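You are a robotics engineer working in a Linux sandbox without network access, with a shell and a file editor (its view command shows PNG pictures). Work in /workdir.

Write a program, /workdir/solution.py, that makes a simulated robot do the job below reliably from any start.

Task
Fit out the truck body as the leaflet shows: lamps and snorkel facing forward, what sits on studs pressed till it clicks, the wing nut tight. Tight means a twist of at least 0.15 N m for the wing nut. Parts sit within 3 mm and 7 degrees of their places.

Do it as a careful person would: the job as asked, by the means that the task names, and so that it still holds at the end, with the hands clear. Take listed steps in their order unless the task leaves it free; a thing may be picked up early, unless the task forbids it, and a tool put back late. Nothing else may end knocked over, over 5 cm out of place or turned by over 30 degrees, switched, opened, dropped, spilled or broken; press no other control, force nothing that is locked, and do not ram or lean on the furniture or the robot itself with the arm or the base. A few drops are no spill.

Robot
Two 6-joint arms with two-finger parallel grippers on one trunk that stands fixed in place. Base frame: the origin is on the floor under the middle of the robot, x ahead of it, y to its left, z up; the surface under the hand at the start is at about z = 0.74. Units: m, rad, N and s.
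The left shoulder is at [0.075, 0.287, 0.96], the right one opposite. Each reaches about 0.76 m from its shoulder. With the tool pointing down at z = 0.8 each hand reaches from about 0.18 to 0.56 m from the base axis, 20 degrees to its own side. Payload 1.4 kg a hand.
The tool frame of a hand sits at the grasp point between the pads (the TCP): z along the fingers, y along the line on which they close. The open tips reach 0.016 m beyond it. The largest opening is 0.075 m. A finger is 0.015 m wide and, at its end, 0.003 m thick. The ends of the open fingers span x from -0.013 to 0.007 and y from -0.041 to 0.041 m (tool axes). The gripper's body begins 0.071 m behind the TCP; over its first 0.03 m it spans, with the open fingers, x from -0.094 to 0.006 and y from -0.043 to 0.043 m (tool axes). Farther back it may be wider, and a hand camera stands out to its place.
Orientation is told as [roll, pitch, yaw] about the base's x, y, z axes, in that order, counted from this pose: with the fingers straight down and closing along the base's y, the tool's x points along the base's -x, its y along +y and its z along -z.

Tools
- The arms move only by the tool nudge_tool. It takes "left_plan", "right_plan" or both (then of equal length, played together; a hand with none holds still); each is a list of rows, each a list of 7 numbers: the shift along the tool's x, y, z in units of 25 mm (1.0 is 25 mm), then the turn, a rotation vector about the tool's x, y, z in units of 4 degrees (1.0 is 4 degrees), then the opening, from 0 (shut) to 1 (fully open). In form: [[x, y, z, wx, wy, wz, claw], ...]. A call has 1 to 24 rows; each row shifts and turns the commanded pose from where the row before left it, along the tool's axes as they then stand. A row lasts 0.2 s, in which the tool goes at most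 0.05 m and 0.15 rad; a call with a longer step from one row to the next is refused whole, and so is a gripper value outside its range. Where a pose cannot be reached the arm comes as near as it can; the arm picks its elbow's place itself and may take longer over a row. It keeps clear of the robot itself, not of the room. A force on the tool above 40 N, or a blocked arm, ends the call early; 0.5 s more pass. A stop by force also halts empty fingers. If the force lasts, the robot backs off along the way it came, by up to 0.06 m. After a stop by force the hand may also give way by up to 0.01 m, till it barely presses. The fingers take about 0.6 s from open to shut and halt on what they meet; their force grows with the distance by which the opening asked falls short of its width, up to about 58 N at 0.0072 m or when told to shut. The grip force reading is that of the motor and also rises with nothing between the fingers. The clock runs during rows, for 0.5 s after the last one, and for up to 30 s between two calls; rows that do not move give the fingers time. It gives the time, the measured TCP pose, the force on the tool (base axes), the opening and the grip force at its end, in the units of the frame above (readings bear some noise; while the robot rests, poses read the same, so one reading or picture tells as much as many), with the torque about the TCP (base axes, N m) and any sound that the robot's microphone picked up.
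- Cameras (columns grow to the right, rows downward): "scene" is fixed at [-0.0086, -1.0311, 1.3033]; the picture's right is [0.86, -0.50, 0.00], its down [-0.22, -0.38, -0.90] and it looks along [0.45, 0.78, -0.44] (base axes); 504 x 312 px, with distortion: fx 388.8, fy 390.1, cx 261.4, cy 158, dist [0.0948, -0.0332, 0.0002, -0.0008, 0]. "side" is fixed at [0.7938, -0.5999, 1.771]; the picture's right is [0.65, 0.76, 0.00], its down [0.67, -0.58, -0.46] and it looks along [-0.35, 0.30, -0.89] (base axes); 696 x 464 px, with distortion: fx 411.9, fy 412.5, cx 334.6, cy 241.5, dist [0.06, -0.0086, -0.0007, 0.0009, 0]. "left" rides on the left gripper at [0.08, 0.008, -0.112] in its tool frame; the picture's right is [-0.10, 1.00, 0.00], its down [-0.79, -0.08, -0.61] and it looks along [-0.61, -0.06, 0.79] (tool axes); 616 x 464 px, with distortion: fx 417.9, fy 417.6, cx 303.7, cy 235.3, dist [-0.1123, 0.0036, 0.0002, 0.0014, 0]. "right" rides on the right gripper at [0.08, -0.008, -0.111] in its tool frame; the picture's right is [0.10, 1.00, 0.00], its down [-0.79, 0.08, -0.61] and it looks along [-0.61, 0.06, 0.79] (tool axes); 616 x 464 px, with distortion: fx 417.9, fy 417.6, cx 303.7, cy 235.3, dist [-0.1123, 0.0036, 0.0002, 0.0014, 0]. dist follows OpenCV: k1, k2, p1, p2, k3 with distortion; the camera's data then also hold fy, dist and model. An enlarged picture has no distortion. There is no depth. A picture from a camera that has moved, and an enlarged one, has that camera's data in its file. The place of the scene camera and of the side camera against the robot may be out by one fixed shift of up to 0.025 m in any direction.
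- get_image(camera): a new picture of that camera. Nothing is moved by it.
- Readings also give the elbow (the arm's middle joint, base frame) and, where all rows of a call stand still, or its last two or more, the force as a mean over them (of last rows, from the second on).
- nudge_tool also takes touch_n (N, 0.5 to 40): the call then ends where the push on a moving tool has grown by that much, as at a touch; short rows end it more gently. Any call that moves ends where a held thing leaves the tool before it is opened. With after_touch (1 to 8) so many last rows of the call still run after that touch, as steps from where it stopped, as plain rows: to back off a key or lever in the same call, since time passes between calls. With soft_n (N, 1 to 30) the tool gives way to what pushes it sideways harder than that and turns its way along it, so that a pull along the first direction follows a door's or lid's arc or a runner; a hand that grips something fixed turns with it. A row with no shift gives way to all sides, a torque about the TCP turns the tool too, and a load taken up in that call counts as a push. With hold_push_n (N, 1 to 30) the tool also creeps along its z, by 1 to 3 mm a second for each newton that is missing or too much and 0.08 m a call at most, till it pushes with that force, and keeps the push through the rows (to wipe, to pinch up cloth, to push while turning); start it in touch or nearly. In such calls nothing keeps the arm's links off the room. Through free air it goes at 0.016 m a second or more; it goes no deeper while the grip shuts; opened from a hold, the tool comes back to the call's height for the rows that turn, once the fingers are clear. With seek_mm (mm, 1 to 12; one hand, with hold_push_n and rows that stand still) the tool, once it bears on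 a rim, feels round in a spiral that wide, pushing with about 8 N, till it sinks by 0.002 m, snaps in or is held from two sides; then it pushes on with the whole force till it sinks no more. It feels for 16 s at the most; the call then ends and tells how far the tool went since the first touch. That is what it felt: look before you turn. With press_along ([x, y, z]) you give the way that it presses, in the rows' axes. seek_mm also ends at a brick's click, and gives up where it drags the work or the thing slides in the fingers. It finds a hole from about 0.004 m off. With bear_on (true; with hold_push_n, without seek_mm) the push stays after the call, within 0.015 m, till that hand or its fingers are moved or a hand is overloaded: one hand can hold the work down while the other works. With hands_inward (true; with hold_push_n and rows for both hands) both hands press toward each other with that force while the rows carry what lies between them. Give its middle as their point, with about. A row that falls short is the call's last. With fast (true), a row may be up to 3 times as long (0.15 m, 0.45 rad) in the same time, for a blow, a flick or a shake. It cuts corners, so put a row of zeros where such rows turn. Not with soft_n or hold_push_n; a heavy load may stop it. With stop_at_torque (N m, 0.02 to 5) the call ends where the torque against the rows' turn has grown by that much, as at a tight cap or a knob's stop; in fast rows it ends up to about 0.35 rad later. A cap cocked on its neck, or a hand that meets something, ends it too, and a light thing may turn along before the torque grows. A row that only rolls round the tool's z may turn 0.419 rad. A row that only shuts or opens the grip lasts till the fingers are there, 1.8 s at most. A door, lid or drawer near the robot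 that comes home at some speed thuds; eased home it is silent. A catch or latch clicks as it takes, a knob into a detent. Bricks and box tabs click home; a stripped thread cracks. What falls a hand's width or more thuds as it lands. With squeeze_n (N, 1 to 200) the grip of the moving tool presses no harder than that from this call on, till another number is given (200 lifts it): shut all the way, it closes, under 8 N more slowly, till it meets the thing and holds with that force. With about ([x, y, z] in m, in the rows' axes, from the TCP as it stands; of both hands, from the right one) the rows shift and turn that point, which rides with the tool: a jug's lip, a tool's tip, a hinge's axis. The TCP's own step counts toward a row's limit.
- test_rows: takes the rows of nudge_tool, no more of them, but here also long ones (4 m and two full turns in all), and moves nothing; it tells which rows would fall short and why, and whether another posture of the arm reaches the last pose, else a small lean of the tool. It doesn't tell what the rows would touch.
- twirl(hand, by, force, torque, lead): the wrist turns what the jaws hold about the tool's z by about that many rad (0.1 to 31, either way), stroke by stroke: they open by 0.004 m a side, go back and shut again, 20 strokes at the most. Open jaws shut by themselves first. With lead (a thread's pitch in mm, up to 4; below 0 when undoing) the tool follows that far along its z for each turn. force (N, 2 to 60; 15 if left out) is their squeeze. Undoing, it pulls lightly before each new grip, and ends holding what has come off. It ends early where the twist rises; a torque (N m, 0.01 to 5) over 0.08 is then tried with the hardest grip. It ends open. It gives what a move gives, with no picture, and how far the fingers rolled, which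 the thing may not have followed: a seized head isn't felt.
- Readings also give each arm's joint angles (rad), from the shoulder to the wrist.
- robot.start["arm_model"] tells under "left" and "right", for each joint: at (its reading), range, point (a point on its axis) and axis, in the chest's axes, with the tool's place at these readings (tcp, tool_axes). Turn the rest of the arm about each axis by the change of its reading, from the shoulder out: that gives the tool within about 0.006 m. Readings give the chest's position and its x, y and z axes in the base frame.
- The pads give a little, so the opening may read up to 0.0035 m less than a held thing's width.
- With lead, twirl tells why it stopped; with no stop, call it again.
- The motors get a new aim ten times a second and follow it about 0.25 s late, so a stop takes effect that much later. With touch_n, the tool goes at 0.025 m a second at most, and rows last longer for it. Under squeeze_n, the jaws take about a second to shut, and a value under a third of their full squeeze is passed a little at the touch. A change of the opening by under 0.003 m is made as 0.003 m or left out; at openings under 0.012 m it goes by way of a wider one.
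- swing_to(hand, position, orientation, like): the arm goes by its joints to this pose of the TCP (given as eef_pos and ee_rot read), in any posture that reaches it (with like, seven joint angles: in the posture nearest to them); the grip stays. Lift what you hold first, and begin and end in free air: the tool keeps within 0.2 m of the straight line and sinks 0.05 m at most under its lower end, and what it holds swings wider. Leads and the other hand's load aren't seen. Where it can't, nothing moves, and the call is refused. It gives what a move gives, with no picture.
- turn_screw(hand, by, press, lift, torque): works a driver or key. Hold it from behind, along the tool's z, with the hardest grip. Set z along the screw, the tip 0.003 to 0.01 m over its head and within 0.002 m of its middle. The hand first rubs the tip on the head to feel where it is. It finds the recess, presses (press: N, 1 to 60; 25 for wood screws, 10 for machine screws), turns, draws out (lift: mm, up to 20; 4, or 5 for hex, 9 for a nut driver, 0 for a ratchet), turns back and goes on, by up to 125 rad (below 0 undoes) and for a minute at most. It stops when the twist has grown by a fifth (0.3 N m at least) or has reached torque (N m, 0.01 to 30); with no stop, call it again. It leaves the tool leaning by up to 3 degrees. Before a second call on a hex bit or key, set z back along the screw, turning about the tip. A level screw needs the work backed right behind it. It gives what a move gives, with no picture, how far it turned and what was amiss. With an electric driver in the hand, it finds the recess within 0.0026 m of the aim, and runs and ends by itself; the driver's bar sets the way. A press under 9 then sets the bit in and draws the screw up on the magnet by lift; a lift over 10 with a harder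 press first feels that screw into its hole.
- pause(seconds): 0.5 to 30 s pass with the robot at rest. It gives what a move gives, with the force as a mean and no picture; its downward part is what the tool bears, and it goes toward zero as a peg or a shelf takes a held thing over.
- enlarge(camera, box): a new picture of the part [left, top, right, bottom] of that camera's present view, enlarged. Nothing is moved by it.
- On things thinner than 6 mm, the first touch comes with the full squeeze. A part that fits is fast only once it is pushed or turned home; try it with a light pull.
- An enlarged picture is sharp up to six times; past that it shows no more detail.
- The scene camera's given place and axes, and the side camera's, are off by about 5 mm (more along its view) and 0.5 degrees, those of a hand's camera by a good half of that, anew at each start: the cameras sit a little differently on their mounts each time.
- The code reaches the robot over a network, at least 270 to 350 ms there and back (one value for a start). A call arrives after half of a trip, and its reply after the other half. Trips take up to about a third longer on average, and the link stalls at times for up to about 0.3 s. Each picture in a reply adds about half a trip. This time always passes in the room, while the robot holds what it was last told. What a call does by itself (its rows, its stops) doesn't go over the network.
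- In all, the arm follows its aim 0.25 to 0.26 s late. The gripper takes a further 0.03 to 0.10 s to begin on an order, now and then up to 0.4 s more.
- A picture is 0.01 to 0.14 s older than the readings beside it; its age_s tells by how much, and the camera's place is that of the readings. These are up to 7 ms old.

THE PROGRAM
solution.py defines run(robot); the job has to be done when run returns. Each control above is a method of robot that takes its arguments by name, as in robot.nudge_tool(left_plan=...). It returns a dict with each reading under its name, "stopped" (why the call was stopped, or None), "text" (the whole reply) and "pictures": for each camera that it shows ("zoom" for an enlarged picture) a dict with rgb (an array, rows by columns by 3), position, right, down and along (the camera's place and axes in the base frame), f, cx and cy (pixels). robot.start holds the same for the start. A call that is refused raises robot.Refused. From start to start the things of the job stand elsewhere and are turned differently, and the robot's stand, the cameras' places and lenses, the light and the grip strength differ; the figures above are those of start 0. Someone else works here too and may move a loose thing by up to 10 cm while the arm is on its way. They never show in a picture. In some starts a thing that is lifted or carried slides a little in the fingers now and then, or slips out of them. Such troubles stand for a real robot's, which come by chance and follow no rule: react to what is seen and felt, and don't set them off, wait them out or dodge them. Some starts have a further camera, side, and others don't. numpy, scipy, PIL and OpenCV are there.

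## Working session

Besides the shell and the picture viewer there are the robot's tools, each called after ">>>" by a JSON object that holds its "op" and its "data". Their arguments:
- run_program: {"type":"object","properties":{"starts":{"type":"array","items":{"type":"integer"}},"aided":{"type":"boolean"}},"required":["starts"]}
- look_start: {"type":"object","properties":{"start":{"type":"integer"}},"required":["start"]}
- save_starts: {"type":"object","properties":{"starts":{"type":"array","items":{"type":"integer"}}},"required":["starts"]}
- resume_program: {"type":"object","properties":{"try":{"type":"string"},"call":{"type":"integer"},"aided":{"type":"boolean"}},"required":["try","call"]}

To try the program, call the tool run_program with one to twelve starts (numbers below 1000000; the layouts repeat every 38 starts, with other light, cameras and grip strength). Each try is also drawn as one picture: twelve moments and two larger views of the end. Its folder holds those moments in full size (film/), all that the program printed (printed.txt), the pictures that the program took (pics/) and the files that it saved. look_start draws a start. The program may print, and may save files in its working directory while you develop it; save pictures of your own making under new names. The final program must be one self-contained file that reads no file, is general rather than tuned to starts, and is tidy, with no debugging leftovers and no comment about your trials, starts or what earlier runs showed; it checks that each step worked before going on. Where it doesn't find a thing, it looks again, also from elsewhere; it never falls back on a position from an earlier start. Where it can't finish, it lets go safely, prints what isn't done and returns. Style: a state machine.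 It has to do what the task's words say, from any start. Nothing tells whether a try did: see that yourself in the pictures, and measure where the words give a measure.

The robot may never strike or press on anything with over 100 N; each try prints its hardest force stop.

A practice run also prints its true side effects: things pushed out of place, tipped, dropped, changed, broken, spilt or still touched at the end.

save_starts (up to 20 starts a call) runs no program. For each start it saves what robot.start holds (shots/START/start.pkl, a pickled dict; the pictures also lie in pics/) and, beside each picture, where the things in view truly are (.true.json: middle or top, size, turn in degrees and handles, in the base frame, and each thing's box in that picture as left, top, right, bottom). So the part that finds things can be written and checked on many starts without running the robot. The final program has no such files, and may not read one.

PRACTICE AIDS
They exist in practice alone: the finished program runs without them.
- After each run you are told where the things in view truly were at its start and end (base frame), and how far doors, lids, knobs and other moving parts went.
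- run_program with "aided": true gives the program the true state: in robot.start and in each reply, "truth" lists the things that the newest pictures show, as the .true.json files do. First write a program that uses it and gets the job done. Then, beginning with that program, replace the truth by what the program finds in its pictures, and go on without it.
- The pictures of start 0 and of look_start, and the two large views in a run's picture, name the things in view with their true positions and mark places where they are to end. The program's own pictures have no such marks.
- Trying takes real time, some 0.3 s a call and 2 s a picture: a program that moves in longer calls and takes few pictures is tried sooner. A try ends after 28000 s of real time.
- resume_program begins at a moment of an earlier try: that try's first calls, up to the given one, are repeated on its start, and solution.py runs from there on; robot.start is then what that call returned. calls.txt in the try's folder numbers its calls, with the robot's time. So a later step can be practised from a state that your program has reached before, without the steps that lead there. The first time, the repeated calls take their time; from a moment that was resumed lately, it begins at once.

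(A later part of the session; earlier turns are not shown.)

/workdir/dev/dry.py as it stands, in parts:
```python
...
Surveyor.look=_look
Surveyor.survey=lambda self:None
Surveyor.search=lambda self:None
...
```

```bash
cd /workdir; export OMP_NUM_THREADS=1; sed -i 's/^Surveyor.survey=lambda self:None/Surveyor.survey=lambda self:None\nSurveyor.check_facing=lambda *a:None/' dev/dry.py
(FAILS=6 python dev/dry.py 7 0-18 > tmp/dryA.out 2>&1 &) ; (FAILS=6 python dev/dry.py 7 19-37 > tmp/dryB.out 2>&1 &); cat src/j_hands.py src/k_job.py
```

```text
# ---------------------------------------------------------------- taking, leaving and fitting things

TOUCH = 3.0   # N, with which a thing is set down or slid about
PRESS = 24.0  # N, with which it is pressed home
TOW = 7.5     # N, with which the truck slides
HEAVIEST = 6  # N, more than any part weighs
TIGHT = 0.45  # N m, at which the wrist finds the nut tight, whatever its own friction takes
STROKES = 22  # more half turns than its thread is long
LONGEST_TOW = np.array([0.025, 0.025, 0, 0, 0, 0.12])  # how much further the hand may aim when the truck lags


class Handler:
    def __init__(self, surveyor):
        self.surveyor, self.driver, self.world, self.random = surveyor, surveyor.driver, surveyor.world, surveyor.random

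    def go(self, arm, *tools):
        """Travels to the first of some tool poses that is within reach."""
        postures, margins = arm.posture(np.array(tools))
        good = np.flatnonzero((margins > 0.03) | (margins == margins.max()) & (margins > 0))
        if not len(good):
            raise Trouble(f'the {arm.hand} arm cannot reach there')
        self.driver.travel(arm, postures[good[0]])

    def watch(self, arm, things, *zoom):
        return self.surveyor.look(self.world.cameras[arm.hand], things, *zoom)

    def sees(self, arm, thing, leeway):
        """Whether the hand's camera shows a thing where it should be, or within some leeway (mm, degrees). None if it is hidden."""
        things = [thing] + ([thing.parent] if isinstance(thing.parent, Thing) else [])
        seen = self.watch(arm, things, thing.middle, max(1.5 * thing.solid.radius, 0.03), thing).get(thing)
        if seen is False:
            self.world.doubt(thing, spread_about(thing.pose, thing.middle, *leeway))
            seen = self.watch(arm, things, thing.middle, 1.5 * thing.solid.radius + 0.02).get(thing)
        return seen

    def confirm(self, arm, thing, leeway=((3, 3, 0.5), (1, 1, 8))):
        if self.sees(arm, thing, leeway) is False:
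            raise Astray(thing)

    def opening_for(self, thing, grasp):
        """As wide as the neighbours allow."""
        widers = np.array([6, 9, 13, 18, 24]) * MM
        rooms = clearance(sweeps(thing.pose @ grasp.tool, grasp.width + widers), self.world.obstacles(), TABLE_Z - MM, 0.01)
        return np.clip(grasp.width + widers[(rooms + 0.05 * widers).argmax()], 0.013, OPEN)

    def take(self, arm, thing, grasp):
        """Shuts the fingers on a thing."""
        def goal(back):
            return thing.pose @ grasp.tool @ shift(-back * Z)
        log('TAKE', thing.name, arm.hand, grasp.pinch.point, grasp.pinch.axis, 'lean', lean(goal(0)) / DEG, 'q', arm.posture(goal(0))[0])  # dev
        opening = self.opening_for(thing, grasp)
        self.driver.grip(arm, min(opening, arm.opening))
        self.go(arm, goal(BACK_OFF))
        self.driver.grip(arm, opening)
        self.watch(arm, self.world.things)
        self.confirm(arm, thing)
        if thing.name == 'snorkel':
            self.surveyor.check_facing(self.world.cameras[arm.hand], thing)
        for back, within, pace in ((0.017, 1.5 * MM, 0.008), (0, 0.8 * MM, 0.005)):
            self.driver.glide(arm, goal(back), pace=pace)
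            self.confirm(arm, thing)
            self.driver.settle(arm, goal(back), yardstick(arm.pose, [carry(arm.pose, 0.012 * Z)], tilt=0.02), within * (1 + (thing.name == 'truck')), 5)
        if grasp.pinch.skims:
            self.land(arm, carry(arm.pose, 0.016 * Z), (placed(arm.pose, hand_balls(arm.width)) @ (0, 0, 1, -1)).min() - thing.bottom)
        self.driver.grip(arm, 0)
        log('  shut', arm.width / MM, 'of', grasp.width / MM, self.driver.reply[arm.hand + '_finger_force'], step_of(inv(goal(0)) @ arm.pose) * UNITS)  # dev
        if not (arm.width > 1.5 * MM if grasp.rough else -min(4.5 * MM, 0.7 * grasp.width) < arm.width - grasp.width < 3 * MM):
            self.world.doubt(thing, lying_spread(thing.solid, thing.pose, 5, 10))
            raise Trouble(f'the fingers missed the {thing.name}')
        arm.hold = arm.width

    def lift(self, arm, thing, grasp, height):
        """Lifts what the fingers have shut on, and sees how it lies in them."""
        start, base = arm.pose, thing.parent
        self.world.hand_over(thing, arm)
        arm.held = thing
        if not grasp.rough:
            about = adjoint(inv(thing.local) @ shift(carry(thing.local, np.multiply(grasp.pinch.point, MM))))
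            self.world.doubt(thing, about @ spread_of((0.5, 3, 0.5), (3, 2, 3)) @ about.T)
            self.world.fuse(arm, thing, inv(grasp.tool), inv(about @ spread_of((100, 0.4, 100), (4, 90, 4)) @ about.T))
        self.driver.glide(arm, shift(height * Z) @ start, free=False)
        if arm.force[2] < -HEAVIEST:
            self.driver.glide(arm, start, free=False)
            self.release(arm, base)
            raise Trouble(f'the {thing.name} does not come off')
        if not grasp.rough:
            self.check_hold(arm)
        log('  in hand', step_of(thing.local @ grasp.tool) * UNITS, np.sqrt(np.diag(self.world.spread_between(arm, thing))) * UNITS)  # dev

    def check_hold(self, arm):
        if arm.emptied or self.sees(arm, arm.held, (3, 8)) is False:
            raise Trouble(f'the {arm.held.name} is not in the fingers as it should be')

    def release(self, arm, parent):
        thing, arm.held = arm.held, None
        self.world.hand_over(thing, parent)
        self.world.doubt(thing, spread_of(1.2, 1.5))
        self.back_off(arm)

    def back_off(self, arm):
        self.driver.grip(arm, max(arm.width + 8 * MM, 0.013))
        self.driver.glide(arm, arm.pose @ shift(-BACK_OFF * Z), free=False)

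    def tow(self, arm, truck, goal):
        """Slides the truck to a pose by the wall that the fingers have shut on."""
        hold, lead = inv(truck.pose) @ arm.pose, np.zeros(6)
        way = unit(goal[:3, 3] - truck.pose[:3, 3])
        for place in list(slide(truck.pose, goal, 0.015)) + [goal] * 2:
            q, before = arm.posture(displaced(place, lead) @ hold)[0], arm.pose
            aim = q + arm.leads(q, np.sign(q - arm.q)) + self.driver.offsets(arm, TOW * way, truck.pose[:3, 3])
            self.driver.bear(arm, np.linspace(arm.aim, aim, 6)[1:])
            turn = heading_of(arm.pose @ inv(before))
            truck.local = shift((arm.pose - before)[:3, 3] * (1, 1, 0) + before[:3, 3]) @ pose(rot_z(turn)) @ shift(-before[:3, 3]) @ truck.local
            self.world.doubt(truck, spread_about(truck.pose, arm.pose[:3, 3], (2, 2, 0.2), (0.2, 0.2, 1.5)))
            if arm.emptied:
                raise Trouble('the truck has slipped out of the fingers')
            self.watch(arm, [truck])
            miss = np.r_[(place - truck.pose)[:2, 3], 0, 0, 0, heading_of(place @ inv(truck.pose))]
            lead = (lead + 0.5 * miss).clip(-LONGEST_TOW, LONGEST_TOW)
            log('  tow', miss * UNITS, lead * UNITS, arm.force, truly(truck))  # dev
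        self.ease(arm)
        self.back_off(arm)
        self.world.lay(truck, self.world.cameras[arm.hand])
        self.confirm(arm, truck)

    def bearings(self, arm, point):
        """How a point on the hand moves for a turn of the shoulder that lowers it, of the trunk, and of the wrist as it slides on."""
        points, axes, _ = chain(arm.hand, arm.q)
        ways = np.cross(axes, point - points)
        wrist = np.sign(ways[3, 2])
        return ways[1], ways[0], wrist * (ways[3] - ways[1] * ways[3, 2] / ways[1, 2]), wrist

    def land(self, arm, point, drop, force=TOUCH):
        """Lowers a point on the hand by the shoulder till it bears on something."""
        shoulder = np.eye(6)[1]
        start = arm.q + arm.leads(arm.q, shoulder)
        touch = start - shoulder * max(drop, 0) / self.bearings(arm, point)[0][2]
        push = self.driver.offsets(arm, -force * Z, point)
        self.driver.bear(arm, [start, touch] + [touch + share * push for share in (0.25, 0.5, 0.75, 1, 1)])

    def ease(self, arm):
        """Takes all force off what the hand touches."""
        self.driver.play(arm, np.linspace(arm.aim, arm.q + arm.leads(arm.q, 0), 3)[1:])

    def put_down(self, arm, place, rough, insist=False):
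        thing = arm.held

        def goal(height):
            return shift(height * Z) @ place @ inv(thing.local)
        log('PUT', thing.name, place[:3, 3], 'lean', lean(goal(0)) / DEG)  # dev
        self.go(arm, goal(0.04), goal(0.02))
        self.watch(arm, [one for one in self.world.things if one is not thing])
        if not rough:
            self.sees(arm, thing, (4, 12))
        if arm.emptied:
            raise Trouble(f'the {thing.name} has slipped out of the fingers')
        self.driver.glide(arm, goal(0.005), pace=0.007)
        self.driver.settle(arm, goal(0.005), yardstick(arm.pose, [thing.middle], 0.3 * np.eye(3), 0.05), 1.2 * MM, 3)
        floor = carry(place, thing.solid.corners)[:, 2].min()
        self.land(arm, carry(arm.pose, 0.01 * Z), thing.bottom - floor, 2)
        log('  landed', (carry(thing.pose, thing.solid.corners)[:, 2].min() - TABLE_Z) / MM, step_of(inv(place) @ thing.pose) * UNITS)  # dev
        self.ease(arm)
        if not (rough or insist) and thing.bottom > floor + 6 * MM:
            raise Trouble(f'something is in the way of the {thing.name}')
        self.release(arm, None)
        self.world.lay(thing, self.world.cameras[arm.hand], floor)
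        self.confirm(arm, thing, ((6, 6, 0.3), (1, 1, 20)))

    def retreat(self, arm):
        """Gets a hand out into free air. What has slipped from it is lost."""
        if arm.held is not None and arm.emptied:
            self.world.lose(arm.held)
            arm.held = None
        if self.driver.room(arm, arm.q[None], self.driver.bulk(arm), self.world.obstacles(arm), False)[0] < 0.01:
            self.ease(arm)
            if arm.held is None and arm.opening == 0:
                self.driver.grip(arm, max(arm.width + 8 * MM, 0.013))
            ways = [shift(0.025 * Z) @ arm.pose, arm.pose @ shift(-0.03 * Z)]
            self.driver.glide(arm, ways[arm.held is None], free=False)

    # -------- on the truck

    def study(self, arm):
        """Looks closely at the held thing and at what is on the truck."""
        thing, truck = arm.held, self.world.named('truck')[0]
        things = [one for one in self.world.things if one is thing or one.rides_on(truck)]
        middle = carry(thing.pose, thing.solid.middle * (1, 1, 0.3))
        if self.watch(arm, things, middle, max(1.4 * thing.solid.radius, 0.05)).get(thing) is False:
            self.check_hold(arm)

    def approach(self, arm, base, seat):
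        """Brings the held thing over its seat, and makes sure of it and of the truck."""
        thing, truck = arm.held, self.world.named('truck')[0]
        self.world.doubt(truck, lying_spread(truck.solid, truck.pose, 0.4, 0.1, 0))
        for _ in range(2):
            tool = base.pose @ shift(thing.kind.entry * MM * Z) @ seat @ inv(thing.local)
            self.go(arm, *[shift(height * Z) @ tool for height in (0.04, 0.03, 0.02, 0.012)])
            self.world.doubt(thing, spread_of(0.3, 0.5))
            seen = self.watch(arm, self.world.things)
            if any(seen[one] for one in seen if one.rides_on(truck)) or not self.surveyor.has_shifted(truck, seen.get(truck) is False):
                break
        self.check_hold(arm)

    def hover(self, arm, base, seat, short, above=3.5 * MM):
        """Brings the held thing to where the shoulder alone will lower it onto its studs, or some way short of them."""
        thing = arm.held
        for attempt in range(4):
            down, _, onward, _ = self.bearings(arm, thing.foot)
            way = down / down[2]
            goal = shift(above * way - short * unit(onward)) @ base.pose @ shift(thing.kind.entry * MM * Z) @ seat @ inv(thing.local)
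            rows = yardstick(arm.pose, thing.kind.feet(thing.pose), np.eye(3) - np.outer(way, Z) + 0.2 * np.outer(Z, Z), 0.025)
            miss = norm(rows @ step_of(inv(arm.pose) @ goal))
            log('  hover', miss / MM, step_of(inv(base.pose @ seat) @ thing.pose) * UNITS, np.sqrt(np.diag(self.world.spread_between(base, thing))) * UNITS)  # dev
            if attempt and miss < (0.6 + 0.3 * attempt) * MM:
                return
            if gap(arm.pose, goal)[0] > 6 * MM and attempt < 2:
                self.driver.glide(arm, goal, pace=0.007)
            else:
                self.driver.settle(arm, goal, rows, 0.6 * MM, 5)
            self.study(arm)

    def feel(self, arm, centre, reach):
        """Sweeps the held thing from side to side on top of its studs, creeping on. True once it has dropped onto them or is held by them."""
        point = first = arm.held.foot
        drag, urge, swing, caught = 0.35 * TOUCH, 0.014, reach + 1.5 * MM, 0
        for side in SIDES * 6:
            _, sideways, onward, wrist = self.bearings(arm, point)
            across, q = side * unit(sideways), arm.q.copy()
            q[0] += side * ((centre - point) @ across + swing) / norm(sideways)
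            q[3] += wrist * urge
            lead = self.driver.offsets(arm, drag * across, point).clip((-1, -1, -1, -1, -0.015, -0.01), (1, 1, 1, 1, 0.015, 0.01))
            aim = q + arm.leads(q, np.array([side, 1, 0, 0, 0, 0])) + lead + self.driver.offsets(arm, -TOUCH * Z, point)
            self.driver.bear(arm, [arm.aim + share * (aim - arm.aim) for share in (0.6, 0.75, 0.9, 1)])
            before, point = point, arm.held.foot
            log('   feel', (point - centre) @ unit(sideways) / MM, (point - centre) @ unit(onward) / MM, 'drag', drag, 'urge', urge / MM, 'sunk', (first - point)[2] / MM)  # dev
            caught = (caught + 1) * (drag > 0.65 * TOUCH and (point - before) @ across < 5 * MM)
            if first[2] - point[2] > 2.8 * MM or caught == 3:
                return True
            if (point - centre) @ unit(onward) > reach or abs((point - centre) @ across) > swing + 4 * MM:
                break
            drag = np.clip(drag + 0.1 * (swing - (point - centre) @ across) / MM, 0, 0.8 * TOUCH)
            urge = np.clip(urge + 0.8 * (0.8 * MM - (point - before) @ unit(onward)) / norm(onward), -0.02, 0.06)
        return False

    def press(self, arm, point):
        """Pushes straight down on a point, harder and harder till there is a click, and eases off again."""
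        rest, each = arm.q + arm.leads(arm.q, np.eye(6)[1]), self.driver.offsets(arm, -Z, point)
        forces = np.linspace(0, 1.35 * PRESS, 60)
        leads = norm(forward(arm.hand, rest + forces[:, None] * each)[:, :3, 3] - arm.read[:3, 3], axis=1)
        most, clicks = np.interp(LONGEST_LEAD, leads, forces), self.driver.clicks
        for forces in ((0.25, 0.5, 0.7, 0.85, 1, 1), (1.1, 1.2, 1.35, 1.35)):
            going = self.driver.play(arm, [rest + min(share * PRESS, most) * each for share in forces])
            log('  press', min(forces[-1] * PRESS, most), 'F', arm.force, 'clicks', self.driver.clicks - clicks)  # dev
            if self.driver.clicks > clicks or not going or most <= PRESS:
< truncated lines 257-297 >
...t) @ arm.held.pose)[2, 3]
        self.ease(arm)
        self.driver.glide(arm, shift(max(rise, 5 * MM) * Z) @ arm.pose, free=False)
        self.world.doubt(arm.held, spread_of(0.3, 0.7))
        self.study(arm)

    def poke(self, arm, thing, tool):
        """Presses a thing that sits on its studs home with the shut fingertips."""
        def goal(height):
            return shift(height * Z) @ thing.pose @ tool
        log('POKE', thing.name, arm.hand, 'lean', lean(goal(0)) / DEG)  # dev
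        self.driver.grip(arm, 0)
        self.go(arm, goal(0.03), goal(0.02))
        self.watch(arm, self.world.things)
        self.driver.glide(arm, goal(0.005), pace=0.006)
        self.sees(arm, thing, (1, 2))
        tip = carry(arm.pose, 0.016 * Z)
        self.driver.settle(arm, goal(0.004), yardstick(arm.pose, [tip], np.diag((1, 1, 0.2))), 1.0 * MM, 5)
        self.land(arm, carry(arm.pose, 0.016 * Z), (arm.pose - goal(0))[2, 3] + 1.5 * MM)
        self.press(arm, carry(arm.pose, 0.016 * Z))
        self.world.doubt(thing, spread_of(1, 1))
        self.driver.glide(arm, shift(0.025 * Z) @ arm.pose, free=False)

    def stroke(self, arm, tool, post, angle, push):
        """Turns the nut by an angle, in two halves. False if it resists."""
        for done in (0, angle / 2):
            if arm.moment[2] > 0.8 * TIGHT or not self.driver.wind(arm, wound(tool, post, done), post, angle / 2, push, stop_at_torque=0.85 * TIGHT):
                return False
        return arm.moment[2] < 0.8 * TIGHT

    def tighten(self, arm, post):
        """Twists the nut on bit by bit. True once the wrist feels it stand firm."""
        for _ in range(5):
            self.driver.wind(arm, arm.pose, post, 3 * DEG)
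            log('   tighten', 'M', arm.moment, 'F', arm.force, 'w', arm.width / MM)  # dev
            if arm.moment[2] > TIGHT:
                return arm.width > 3 * MM
        return False

    def spot(self, arm, nut, height):
        """Sees how the nut is turned after a stroke: mostly it is in line with the fingers."""
        truck, seat = nut.parent, seats_of(JOB[-1])[0]
        for turn in heading_of(inv(truck.pose) @ arm.pose) + np.radians((105, 135, 165, 195, 225, 255)):
            self.world.put(nut, truck, pose(rot_z(turn), np.r_[seat[:2, 3], height]), spread_of((0.4, 0.4, 0.8), (1, 1, 12)))
            if self.sees(arm, nut, (1, 15)) is not False:
                return
        raise Astray(nut)

    def screw(self, arm, nut, start, angle):
        """Strokes the nut on by its hub, each time from the same pose on the truck. The shutting fingers line its wings up."""
        truck, seat = nut.parent, seats_of(JOB[-1])[0]

        def tool():
            return shift(max(nut.misfit(truck.pose @ seat)[1] - 3 * MM, 0) * Z) @ truck.pose @ start
        self.driver.grip(arm, (WINGS.width + 7) * MM)
        self.go(arm, *[shift(height * Z) @ tool() for height in (0.045, 0.03, 0.022)])
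        self.watch(arm, self.world.things)
        self.driver.glide(arm, shift(0.018 * Z) @ tool(), pace=0.008)
        self.confirm(arm, nut)
        self.driver.glide(arm, tool(), pace=0.005)
        for count in range(STROKES):
            self.sees(arm, nut, (2, 15))
            self.driver.settle(arm, tool(), yardstick(arm.pose, [carry(arm.pose, 0.012 * Z)], np.diag((1, 1, 0.9)), 0.008), 1.3 * MM, 3)
            post = carry(truck.pose, seat[:3, 3])
            self.driver.grip(arm, 0)
            width = arm.width  # dev
            free = self.stroke(arm, tool(), post, angle, TOUCH / (1 + count))
            log('  stroke', count, free, 'M', arm.moment, 'F', arm.force, 'w', width / MM, arm.width / MM, 'turned', (heading_of(start) - heading_of(inv(truck.pose) @ arm.pose)) / DEG % 360)  # dev
            tight = not free and self.tighten(arm, post)
            self.ease(arm)
            self.driver.grip(arm, (WINGS.width + 7) * MM)
            self.spot(arm, nut, max(nut.local[2, 3] - 0.5 * MM, seat[2, 3]))
            log('    nut', np.array(nut.misfit(truck.pose @ seat)) / (MM, MM, DEG), (heading_of(nut.local) - heading_of(inv(truck.pose) @ arm.pose)) / DEG % 180 - 90)  # dev
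            arm.adrift = True
            self.driver.anchor(arm)
            if tight and nut.misfit(truck.pose @ seat)[1] < 3 * MM:
                keep(_LOG['job'], 'tight')  # dev
                return self.driver.glide(arm, shift(0.03 * Z) @ arm.pose, free=False)
            back = (heading_of(start) - heading_of(inv(truck.pose) @ arm.pose) + 1) % (2 * np.pi) - 1
            self.driver.wind(arm, wound(tool(), post, back), post, -back)
        raise Trouble('the nut did not get tight')


# ---------------------------------------------------------------- the job, as a state machine: each state returns the next

PATIENCE = 8  # troubles after which a step is given up


class Job:
    def __init__(self, robot, world):
        self.world, self.driver = world, Driver(robot, world)
        self.surveyor, self.planner = Surveyor(self.driver), Planner(world)
        self.hands = Handler(self.surveyor)
        self.steps, self.fitted, self.failures = list(JOB), {}, collections.Counter()
        self.step = self.move = self.aim = self.berth = None
        self.heard, self.chores = np.inf, []  # the clicks that there had been when the present part came to its base

    def run(self, state):
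        while state is not None:
            try:
                state = state()
            except Trouble as trouble:
                log('TROUBLE', state.__name__, trouble)  # dev
                state = self.note(trouble)

    def note(self, trouble):
        """Keeps in mind what went wrong, so that the next try differs."""
        if isinstance(trouble, Astray):
            self.world.lose(trouble.thing)
        elif self.aim is not None:
            self.planner.shunned.append((self.move.arm, self.aim @ self.move.grasp.tool))
        self.failures[self.step] += 0.5 if isinstance(trouble, Astray) else 1
        self.aim = None
        return self.recover if self.failures[self.step] < 2 * PATIENCE else self.finish

    @property
    def truck(self):
        if not self.world.named('truck'):
            raise Trouble('the truck was not found')
        return self.world.named('truck')[0]

    @property
    def clicked(self):
        return self.driver.clicks > self.heard

    def due(self, step):
        below = {'nut': 'tyre'}.get(step.name, step.base)
        ready = below == 'truck' or any(done.name == below for done in self.fitted)
        return ready and step not in self.fitted and self.failures[step] < PATIENCE

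    def survey(self):
        self.surveyor.survey()
        for thing in self.world.things:
            thing.home = thing.pose
        return self.choose

    def choose(self):
        keep(self)  # dev
        left = [step for step in self.steps if self.due(step)]
        if not left:
            return self.tidy
        self.step = 'berth'
        if self.berth is None and self.failures[self.step] < PATIENCE:
            ahead = [step for step in self.steps[self.steps.index(left[0]):] if step not in self.fitted]
            self.berth, self.chores = self.planner.berth(self.truck, ahead, 1 + self.failures[left[0]] / 2)
            log('BERTH', self.truck.pose[:2, 3], self.berth[:2, 3], [thing.name for thing in self.chores])  # dev
        if self.berth is not None and (self.chores or apart(self.truck.pose, self.berth, 0.02, 6 * DEG)):
            return self.clear
        self.step, self.planner.reserved = left[0], []
        things = [thing for thing in self.world.named(self.step.name) if thing not in self.fitted.values()]
        if not things or not self.world.named(self.step.base):
            raise Trouble(f'no {self.step.name} was found')
        if self.step.name == 'nut' and on_post(things[0], self.truck):
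            return self.screw
        self.move = self.planner.bring(things, seats_of(self.step), self.world.named(self.step.base)[0])
        return self.fetch

    def clear(self):
        """Takes the next thing out of the truck's way, or else goes on to tow it."""
        self.planner.reserved = self.planner.lane(self.truck, self.berth)
        if not self.chores:
            return self.tow
        thing = self.chores.pop(0)
        self.planner.stubborn[thing] += 1
        self.move = self.planner.aside(thing, self.berth)
        return self.fetch

    def tow(self):
        self.move = move = self.planner.tow(self.truck, self.berth)
        self.aim, self.berth = move.thing.pose, None
        self.driver.park(self.driver.other(move.arm))
        self.hands.take(move.arm, move.thing, move.grasp)
        self.hands.tow(move.arm, move.thing, move.place)
        return self.choose

    def fetch(self):
        move = self.move
        rise = 0.02 + (move.thing.parent is not None) * move.thing.kind.entry * MM
        self.world.relabel(move.thing, move.twin)
        self.aim = move.thing.pose
        self.hands.take(move.arm, move.thing, move.grasp)
        move.origin = move.thing.pose if move.thing.parent is None else None
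        self.hands.lift(move.arm, move.thing, move.grasp, rise)
        return self.put_down if move.base is None else self.fit

    def put_down(self):
        self.aim = self.move.place
        self.hands.put_down(self.move.arm, self.move.place, self.move.grasp.rough)
        self.planner.stubborn[self.move.thing] = 0
        return self.choose

    def fit(self):
        """Sets the held part on its studs and presses it, or lowers it into its holder, and lets go."""
        arm, thing, base, seat = self.move.arm, self.move.thing, self.move.base, self.move.place
        log('FIT', thing.name, arm.hand, 'lean', lean(base.pose @ seat @ inv(thing.local)) / DEG, 'q', arm.posture(base.pose @ seat @ inv(thing.local))[0])  # dev
        self.aim = base.pose @ seat
        self.hands.approach(arm, base, seat)
        self.heard = self.driver.clicks
        for attempt in range(7):
            done = self.hands.enter(arm, base, seat, attempt)
            if done and not self.clicked and thing.name not in ('rack', 'nut'):
                done = self.hands.sink(arm, base, seat) if thing.kind.crown is None else self.hands.press(arm, thing.foot) or self.hands.seated(arm, base, seat)
            if done or self.clicked:
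                log('ENTERED', thing.name, attempt)  # dev
                return self.leave
            self.hands.withdraw(arm, base, seat)
        raise Trouble(f'the {thing.name} did not go into its place')

    def leave(self):
        if self.move.arm.held is not None:
            self.hands.ease(self.move.arm)
            self.hands.release(self.move.arm, self.move.base)
        return self.check

    def check(self):
        """Sees that a part sits in its place, and presses it with the fingertips if it has not clicked yet."""
        arm, thing, base, seat = self.move.arm, self.move.thing, self.move.base, self.move.place
        self.aim = None
        for _ in range(4):
            seen = self.hands.sees(arm, thing, (2, 4))
            if seen is False and self.surveyor.has_shifted(self.truck, False):
                seen = self.hands.sees(arm, thing, (2, 4))
            beside, above, tilt = thing.misfit(base.pose @ seat)
            log('LEFT', thing.name, seen, self.clicked, step_of(inv(seat) @ thing.local) * UNITS, truly(thing))  # dev
            if not self.clicked and seen is False:
                raise Astray(thing)
            if thing.name == 'nut' and on_post(thing, base):
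                return self.screw
            if not self.clicked and (beside > 4 * MM or tilt > 12 * DEG or (thing.kind.crown is None and above > 3 * MM)):
                raise Trouble(f'the {thing.name} does not sit in its place')
            if self.clicked or thing.kind.crown is None:
                self.world.fuse(base, thing, seat, inv(spread_of(0.6, (0.5, 0.5, 0.5 if thing.kind.folds < 3 else 90))))
                self.fitted[self.step], self.heard, self.berth = thing, np.inf, None if thing.name == 'tyre' else self.berth
                return self.choose
            arm, tool = self.planner.poke(thing)
            self.hands.poke(arm, thing, tool)
            self.planner.shunned.append((arm, thing.pose @ tool))
        raise Trouble(f'the {thing.name} did not click')

    def screw(self):
        """Turns the nut that sits on its post till it is tight."""
        nut, truck = self.world.named('nut')[0], self.truck
        cost, arm, tool, angle = self.planner.strokes(truck.pose @ seats_of(self.step)[0], self.world.obstacles(nut))
        log('SCREW', cost, arm.hand, 'lean', lean(tool) / DEG, 'stroke', angle / DEG)  # dev
        keep(self, 'nut')  # dev
        if not np.isfinite(cost):
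            raise Trouble('no hand can turn the nut')
        self.planner.shunned.append((arm, tool))
        self.hands.screw(arm, nut, inv(truck.pose) @ tool, angle)
        self.fitted[self.step] = nut
        return self.choose

    def recover(self):
        if self.clicked and self.move.arm.held is not None:
            return self.leave
        for arm in self.world.arms.values():
            self.hands.retreat(arm)
            if arm.held is not None:
                self.hands.put_down(arm, self.planner.way_out(self.move), self.move.grasp.rough, True)
        if self.clicked:
            return self.check
        self.heard, self.berth = np.inf, None
        return self.search

    def search(self):
        if self.surveyor.missing():
            self.surveyor.search()
        return self.choose

    def tidy(self):
        """Brings the truck, and then the pallet, back to where they stood."""
        self.step, truck = 'tidy', self.truck
        if apart(truck.pose, truck.home, 0.038, 20 * DEG):
            berths = sorted((shift(way * 0.015 * X) @ truck.home for way in (-1, 0, 1)), key=lambda berth: abs(berth[0, 3] - 0.52))
            self.berth = min(berths, key=lambda berth: len(self.planner.in_lane(truck, berth)))
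            self.chores = self.planner.in_lane(truck, self.berth)
            return self.clear
        self.planner.reserved = []
        for pallet in self.world.named('pallet'):
            if all(apart(pallet.pose, home, 0.04, 26 * DEG) for home in pallet.home @ pallet.kind.twins):
                self.move = self.planner.homeward(pallet)
                return self.fetch
        return self.finish

    def finish(self):
        """Lets go, takes the hands clear and tells what is not done."""
        for arm in self.world.arms.values():
            with contextlib.suppress(Trouble):
                if arm.held is not None:
                    self.hands.release(arm, None)
                self.driver.park(arm)
        undone = [step.name for step in self.steps if step not in self.fitted]
        print('Not fitted: ' + ', '.join(undone) if undone else 'Everything is fitted.')


def run(robot):
    job = Job(robot, World(robot.start))
    job.run(job.survey)
```

```bash
cd /workdir; cat src/h_survey.py
```

```text
# ---------------------------------------------------------------- finding things

# paints by which things are noticed: the kinds that show each, how high it lies (mm), and its least and most area (mm2)
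SIGNS = {
    'orange': (('board',), 19, 700, 4500), 'green': (('case',), 20, 500, 4500), 'blue': (('water can',), 25, 160, 2600),
    'teal': (('cooler',), 15, 80, 2600), 'yellow': (('lamp',), 14, 55, 420), 'brass': (('nut',), 7, 40, 750),
    'red': (('fuel can', 'winch', 'extinguisher'), 20, 40, 2600), 'white': (('tyre', 'cooler'), 33, 550, 2600),
    'black': (('rack', 'tyre', 'snorkel'), 12, 320, 30000), 'steel': (('bull bar',), 20, 800, 16000),
    'wood': (('pallet',), 8, 2000, 7000),
}
WORKSPACE = np.array([(0.14, -0.85), (0.86, 0.75)])
NEEDED = collections.Counter([name for name, _, _ in JOB] + ['truck', 'pallet'])
CELLS = np.mgrid[0.18:0.8:0.05, -0.75:0.6:0.05, TABLE_Z + 0.01:1:1].reshape(3, -1).T
PALLET_Z = TABLE_Z + 12 * MM
FINGERS_BAND = 0.27  # how far down a hand camera's rays may point before the hand crowds its picture


def coverage(view, scene, index):
    """How much the pixels that a shape of a scene would cover speak for it: their mean, and their area."""
    shape, place = scene[index]
    corners = view.pixels(carry(place, shape.corners))
    low, high = corners.min(0).clip(0, view.size - 1), corners.max(0).clip(0, view.size - 1)
    pixels = low + (high - low) * (np.indices((36, 36)).reshape(2, -1).T + 0.5) / 36
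    _, which, _, paint, _ = cast(scene, view.rays(pixels))
    own = which == index
    if not own.any():
        return 0.0, 0.0
    tones = tone(view.colours(pixels[own]))
    odds = (likeness(tones, paint[own]) + 0.03) / np.maximum(likeness(tones, 0), 0.1)
    return np.log(odds).mean(), own.mean() * (high - low).prod() * (carry(place, shape.middle)[2] / view.focus[0]) ** 2


def rate(view, scene, index, spread):
    """Fits a shape of a scene to a view: how much speaks for it in all, the match, and how much its paints do."""
    match = Match(view, scene, index, spread, search(view, scene, index, spread)[0])
    likely, area = coverage(view, [*scene[:index], (scene[index][0], match.place), *scene[index + 1:]], index)
    return likely * area + 0.01 * (match.quality - 0.35) * match.length, match, likely


def closeness(points, spots, reach):
    return np.exp(-0.5 * (cdist(points[:, :2], np.reshape(spots, (-1, 3))[:, :2]) / reach) ** 2).sum(1)


def glints(view):
    """Where sharp streaks without colour lie, as polished tubes make them, filled in."""
    streaks = cv2.GaussianBlur(sum(view.sharpness), (0, 0), 2) > 1.0
    return cv2.dilate(streaks.astype(np.uint8), np.ones((7, 7), np.uint8)) > 0


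class Surveyor:
    """Takes pictures and brings the world up to date with them."""

    def __init__(self, driver):
        self.driver, self.world, self.random = driver, driver.world, driver.random
        self.hints = []  # kinds and places that are worth another look

    def read(self, view, things, strict=None):
        """Looks for known things in a view, the biggest first, and tells which are there. One of them may have to show well."""
        eye = inv(view.camera.pose @ view.offset)
        sizes = {}
        for thing in things:
            middle = carry(eye, thing.middle)
            size = thing.solid.radius / max(middle[2], 0.02)
            if middle[2] > -thing.solid.radius and view.holds(view.pixels(middle), -1.5 * size * view.focus[0]):
                sizes[thing] = size
        return {thing: self.world.see(view, thing, 0.58 if thing is strict else 0.45) for thing in sorted(sizes, key=sizes.get, reverse=True)}

    def look(self, camera, things, around=None, radius=0.0, strict=None):
        view = self.driver.picture(camera, around, radius)
        if view is None:
            return {}
        if camera.parent is not None and around is None:
            self.world.see_fingers(view)
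        if camera.parent is not None and (around is None or radius > 0.06):
            self.world.see_grid(view)
        seen = self.read(view, things, strict)
        snap(self.world, view, things)  # dev
        return seen

    def has_shifted(self, truck, suspect):
        """Has the fixed cameras confirm the truck's pose. If they do not, or if it is suspect anyway, they find it anew."""
        def shown():
            views = [self.driver.picture(camera, truck.middle, truck.solid.radius) for camera in self.world.cameras.values() if camera.parent is None]
            [snap(self.world, view, [truck]) for view in views]  # dev
            return any([view and self.world.see(view, truck, 0.35) for view in views])
        if not suspect and shown():
            return False
        self.world.doubt(truck, lying_spread(truck.solid, truck.pose, 20, 5, 0.01))
        if not shown():
            raise Astray(truck)
        return True

    def check_facing(self, camera, thing):
        """Weighs what a camera shows of which way round a thing is that looks much the same from behind."""
        view, index = self.driver.picture(camera, thing.middle, 1.5 * thing.solid.radius), self.world.things.index(thing)
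        if view is not None:
            scene, spread = self.world.scene(camera.pose @ view.offset), self.world.spread_between(camera, thing) + spread_of(1, 3)
            ahead, about = (rate(view, [*scene[:index], (thing.solid, scene[index][1] @ turn), *scene[index + 1:]], index, spread)[0] for turn in spins(2))
            thing.faith += (ahead - about) / max(ahead, about, 500 * MM ** 2)
            log('   faces', thing.name, ahead * 1e3, about * 1e3, thing.faith, truly(thing))  # dev
        if thing.faith < -0.04:
            thing.faith = -thing.faith
            self.world.relabel(thing, spins(2)[1])
            raise Trouble(f'the {thing.name} faces the other way')

    def taken(self, view):
        """The pixels of a view that the hands, the robot's stand and known things account for; a missing board may lie on the pallet."""
        eye = view.camera.pose @ view.offset
        scene = self.world.scene(eye)
        if view.taken[0] != len(scene):
            coarse = np.stack(np.meshgrid(np.arange(1.5, view.size[0], 4), np.arange(1.5, view.size[1], 4)), -1)
            _, which, _, paint, _ = cast(scene, view.rays(coarse.reshape(-1, 2)))
            hits = ((which >= 0) & ((paint != PAINT_INDEX['wood']) | ('board' not in self.missing()))).reshape(coarse.shape[:2]).astype(np.uint8)
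            if view.camera.parent is not None:
                hits[view.rays(coarse)[..., 1] > FINGERS_BAND] = 1
            view.taken = len(scene), cv2.dilate(cv2.resize(hits, tuple(view.size), interpolation=cv2.INTER_NEAREST), np.ones((9, 9), np.uint8))
        return view.taken[1]

    def spots(self, view, paint, height, least, most):
        """Places where a paint shows and nothing known accounts for it."""
        eye = view.camera.pose @ view.offset
        mask = glints(view) if paint == 'steel' else view.like(PAINT_INDEX[paint]) > np.maximum(0.25, view.like(0))
        mask = mask.astype(np.uint8)
        if paint != 'steel':
            mask = cv2.morphologyEx(mask, cv2.MORPH_OPEN, np.ones((3, 3), np.uint8))
        mask &= 1 - self.taken(view)
        _, _, sizes, centres = cv2.connectedComponentsWithStats(cv2.morphologyEx(mask, cv2.MORPH_CLOSE, np.ones((5, 5), np.uint8)))
        level = inv(eye) @ shift(Z * (TABLE_Z + height * MM))
        rays = view.rays(centres[1:])
        points = on_plane(level, rays) + Z * (TABLE_Z + height * MM)
        areas = sizes[1:, 4] * rays[:, 2] ** 3 * (norm(points - eye[:3, 3], axis=1) / view.focus[0] / MM) ** 2
        good = (areas > least) & (areas < most) & (points[:, :2] > WORKSPACE[0]).all(1) & (points[:, :2] < WORKSPACE[1]).all(1)
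        return points[good][np.argsort(-areas[good])]

    def identify(self, view, names, spot, height=TABLE_Z):
        """The likeliest of some kinds near a spot, with its pose; None if the likeness is too poor to be sure."""
        eye = view.camera.pose @ view.offset
        keep_case('identify', self.world, view, names=names, spot=spot, height=height)  # dev
        scene, trials, best = self.world.scene(eye) + [None], [], None
        blur = self.world.spread_between(None, view.camera)
        for name in names:
            kind = KINDS[name]
            step = (15 if kind.solid.radius > 0.04 else 22.5) * DEG
            fallen = any(thing.name == name for thing in self.world.lost) and name != 'truck'
            for rest, yaw in [(rest, yaw) for rest in (kind.lies if fallen else kind.rests)
                              for yaw in np.arange(0, 2 * np.pi / (kind.folds if abs(rest[2, 2]) > 0.9 else 1) - 1e-6, step)]:
                middle = carry(resting(kind.solid, rest, spot, height), kind.solid.middle)
                along_ray = spot + (spot - eye[:3, 3]) * (middle[2] - spot[2]) / (spot[2] - eye[2, 3])
                place = resting(kind.solid, rot_z(yaw) @ rest, along_ray, height)
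                scene[-1] = (kind.solid, inv(eye) @ place)
                spread = lying_spread(kind.solid, place, 3 + (0.3 if name == 'bull bar' else 0.17) * kind.solid.radius / MM, 8, kind.wobble)
                guess, score = search(view, scene, len(scene) - 1, spread, effort=0.4)
                trials.append((score, name, guess))
        trials.sort(key=lambda trial: -trial[0])
        for name in names:
            kind = KINDS[name]
            for _, _, guess in [trial for trial in trials if trial[1] == name][:6]:
                scene[-1] = (kind.solid, guess)
                change = adjoint(inv(view.offset @ guess))
                spread = lying_spread(kind.solid, eye @ guess, 4, 6, kind.wobble) + change @ blur @ change.T
                worth, match, likely = rate(view, scene, len(scene) - 1, spread)
                if match.length > 1.5 * kind.solid.radius and (best is None or worth > best[0]):
                    best = worth, name, eye @ match.place, match.quality, likely
        if best is None:
            return None
        _, name, place, quality, likely = best
        solid = KINDS[name].solid
        points = carry(inv(eye) @ place, solid.balls[:, :3])
        shown = (view.holds(view.pixels(points)) & (cast(scene[:-1], unit(points))[0] > norm(points, axis=1))).mean()
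        room = clearance(placed(place, solid.balls), [(thing.solid, thing.pose) for thing in self.world.things] + [STAND], 0)
        log('  identify', view.camera.name, names, spot, name, 'q', quality, 'l', likely, 'shown', shown, 'room', room / MM, carry(place, solid.middle))  # dev
        _LOG['identify'] = name, place, quality, likely, shown, room  # dev
        if name == 'truck':
            return (name, place) if likely > 0 and quality > 0.42 and shown > 0.3 else None
        if likely > 0 and room > -0.003 and quality > 0.58:
            if shown > {'rack': 0.7, 'snorkel': 0.9}.get(name, 0.5) and quality > 0.58 + 0.05 * (room < 0.008) + 0.4 * max(0.75 - shown, 0):
                return name, place
            self.hints.append((name, carry(place, solid.middle)))

    def enter(self, view, name, place, height=TABLE_Z):
        """Adds a thing that a view shows to the world."""
        thing = self.world.admit(name, place)
        thing.faith = 0
        self.world.lay(thing, view.camera, height, 10 if name in ('truck', 'leaflet') else 3)
        if name != 'leaflet':
            self.world.see(view, thing, 0.3)
        return thing

    def find_truck(self, view):
        for spot in self.spots(view, 'tan', 85, 12000, 200000)[:2]:
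            found = self.identify(view, ('truck',), spot)
            if found:
                return self.enter(view, *found)

    def find_leaflet(self, view):
        """The leaflet stands behind the truck; it is known by its dense print on white."""
        light = view.tones[..., 0]
        busy = cv2.blur(np.abs(light - cv2.blur(light, (3, 3))), (7, 7)) > 0.012
        paper = cv2.dilate(((light > PAINT_TONES[0, 0] + 0.1) & (np.abs(view.tones[..., 1:]).max(-1) < 0.05)).astype(np.uint8), np.ones((7, 7)))
        printed = (busy * paper).astype(np.float32)
        across, up = np.mgrid[-1.2:1.21:0.1, -0.14:1.15:0.08].reshape(2, -1)
        points, inside = MM * np.c_[149 * up, 212 * across, 260 * up], (np.abs(across) < 1.01) & (up > 0) & (up < 1)
        eye, random = view.camera.pose @ view.offset, np.random.default_rng(0)
        open_to_view = 1 - self.taken(view).astype(np.float32)
        trials, scale = np.c_[self.world.named('truck')[0].middle[None, :2] + (0.22, 0), 0], np.array([0.08, 0.12, 0.12])
        for _ in range(7):
            trials = (trials[:, None] + scale * random.normal(size=(len(trials), 1500 // len(trials), 3))).reshape(-1, 3)
            places = poses(turns(2, trials[:, 2]), np.c_[trials[:, :2], np.full(len(trials), TABLE_Z)])
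            pixels = view.pixels(placed(inv(eye) @ places, np.c_[points, 0 * up])[..., :3]).astype(np.float32)
            votes = cv2.remap((printed - 0.45) * open_to_view, pixels, None, cv2.INTER_NEAREST)
            scores = votes @ np.where(inside, 1, -0.6) / inside.sum() - 0.1 * trials[:, 2] ** 2
            trials, scale = trials[np.argsort(-scores)[:15]], 0.6 * scale
        log('  leaflet', trials[0], scores.max())  # dev
        if scores.max() > 0.15:
            self.enter(view, 'leaflet', places[scores.argmax()])

    def missing(self):
        return [name for name, count in NEEDED.items() if len(self.world.named(name)) < count]

    def discover(self, view):
        """Looks closely at each spot in a view that may be a missing thing."""
        if 'truck' in self.missing() and not self.find_truck(view):
            return
        fallen = [thing.name for thing in self.world.lost if thing.name in ('lamp', 'winch')]
        for paint, (names, *limits) in [*SIGNS.items(), ('black', (fallen, 10, 150, 1200))]:
            tried = []
            while set(names) & set(self.missing()) and len(tried) < 5:
                spots = [spot for spot in self.spots(view, paint, *limits) if all(norm(spot - old) > 0.012 for old in tried)]
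                if not spots:
                    break
                tried.append(spots[0])
                wanted = [name for name in names if name in self.missing()]
                close = self.driver.picture(view.camera, spots[0], 0.015 + 1.3 * max(KINDS[name].solid.radius for name in wanted))
                on_pallet = paint == 'orange' and all(norm(pallet.middle - spots[0]) < 0.045 for pallet in self.world.named('pallet'))
                height = PALLET_Z if on_pallet else TABLE_Z
                found = self.identify(close, names, spots[0], height)
                if found and found[0] in wanted:
                    self.enter(close, *found, height)
                snap(self.world, close)  # dev
        boards = self.world.named('board')
        if 'pallet' in self.missing() and len(boards) == 2:
            self.enter(view, 'pallet', pose(boards[0].pose[:3, :3], np.r_[(boards[0].middle + boards[1].middle)[:2] / 2, TABLE_Z]))

    def sights(self, arm, postures, points):
        """For each posture, how well the hand's camera would show each of some points, 0 to 1."""
        camera = self.world.cameras[arm.hand]
        eyes = arm.tool(postures) @ camera.local
        local = (points - eyes[:, None, :3, 3]) @ eyes[:, :3, :3]
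        pixels, distance = camera.pixels(local), norm(local, axis=-1)
        shown = (local[..., 2] > 0.05) & ((pixels > 45) & (pixels < camera.size - 45)).all(-1) & (unit(local)[..., 1] < FINGERS_BAND - 0.05)
        hand = [(PALM, inv(camera.local))] + [(shape, inv(camera.local) @ shift(side * Y * (arm.width / 2 - 0.004))) for shape, side in zip(FINGERS, SIDES)]
        shown[shown] = (cast(hand, unit(local[shown]))[1] < 0) & (cast(hand, unit(local[shown]) + 0.07 * Y)[1] < 0)
        rows, columns = np.nonzero(shown)
        rising = unit(eyes[rows, :3, 3] - points[columns])
        ray = points[columns, None] + rising[:, None] * np.arange(0.012, 0.25, 0.025)[:, None]
        big = [(thing.solid, thing.pose) for thing in self.world.things if thing.name in ('truck', 'leaflet')] + self.world.obstacles()[-1:]
        shown[rows, columns] = (clearance(np.concatenate([ray, 0 * ray[..., :1]], -1), big, 0, 0.005) > 0.004) & (rising[:, 2] > 0.5)
        return shown * np.clip(0.45 / distance, 0, 1)

    def vantage(self, arm, points, weights):
        """A posture high over the table from which the hand's camera shows the most of some points, and how well it does."""
        swivel, out, height, lean, roll = self.random.uniform((-1.3, 0.12, 0.96, -0.6, -2), (1.3, 0.55, 1.12, 0.5, 2), (400, 5)).T
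        spots = SHOULDERS[arm.hand] * (1, 1, 0) + np.c_[out * np.cos(swivel), out * np.sin(swivel), height]
        postures, margins = arm.posture(poses(turns(2, swivel) @ turns(1, lean) @ DOWN @ turns(2, roll), spots))
        postures = postures[(margins > 0.08) & (np.abs(spots[:, 1]) < 0.7) & (spots[:, 1] * SHOULDERS[arm.hand][1] > -0.02)]
        postures = postures[self.driver.room(arm, postures, hand_balls(OPEN), self.world.obstacles(arm), False) > 0.039]
        sights = self.sights(arm, postures, points)
        best = (sights @ weights / (3 + norm(postures - arm.q, axis=1))).argmax()
        return postures[best], sights[best]

    def scan(self, points, weights, most):
        """Takes the hands' cameras round to show some points till nothing is missing."""
        for _ in range(most):
            hints, self.hints = [spot for name, spot in self.hints if name in self.missing()], []
            weights = weights + 4 * closeness(points, hints, 0.04).clip(None, 1)
            if not self.missing() or weights.max() < 0.1:
                return
            options = [(arm, *self.vantage(arm, points, weights)) for arm in self.world.arms.values() if arm.held is None]
            arm, posture, sight = max(options, key=lambda option: option[2] @ weights)
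            log('scan', arm.hand, posture, sight @ weights, weights.sum(), self.missing())  # dev
            weights = weights * (1 - 0.85 * sight)
            try:
                self.driver.travel(arm, posture)
            except Trouble as trouble:
                log('  trouble', trouble)  # dev
                continue
            self.take_in(self.driver.picture(self.world.cameras[arm.hand]))
            if 'truck' in self.missing() or not self.world.named('leaflet'):
                self.overview()

    def take_in(self, view):
        self.world.see_fingers(view)
        self.world.see_grid(view)
        self.read(view, self.world.things)
        self.discover(view)
        snap(self.world, view)  # dev

    def overview(self):
        """Looks for the truck and the leaflet with the fixed cameras."""
        for camera in self.world.cameras.values():
            if camera.parent is None:
                view = self.driver.picture(camera)
                if self.world.named('truck'):
                    self.world.see(view, self.world.named('truck')[0])
                if (self.world.named('truck') or self.find_truck(view)) and not self.world.named('leaflet'):
                    self.find_leaflet(view)
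                snap(self.world, view)  # dev

    def search(self):
        """Looks for what is missing, first of all round the places where things were lost."""
        if 'truck' in self.missing():
            self.overview()
        self.scan(CELLS, 0.15 + 3 * closeness(CELLS, [thing.middle for thing in self.world.lost], 0.08), 12)

    def survey(self):
        self.overview()
        for hand in HANDS:
            self.take_in(self.driver.picture(self.world.cameras[hand]))
        self.scan(CELLS, np.exp(-0.5 * (((CELLS[:, :2] - (0.3, -0.1)) / (0.27, 0.5)) ** 2).sum(1)), 24)
```

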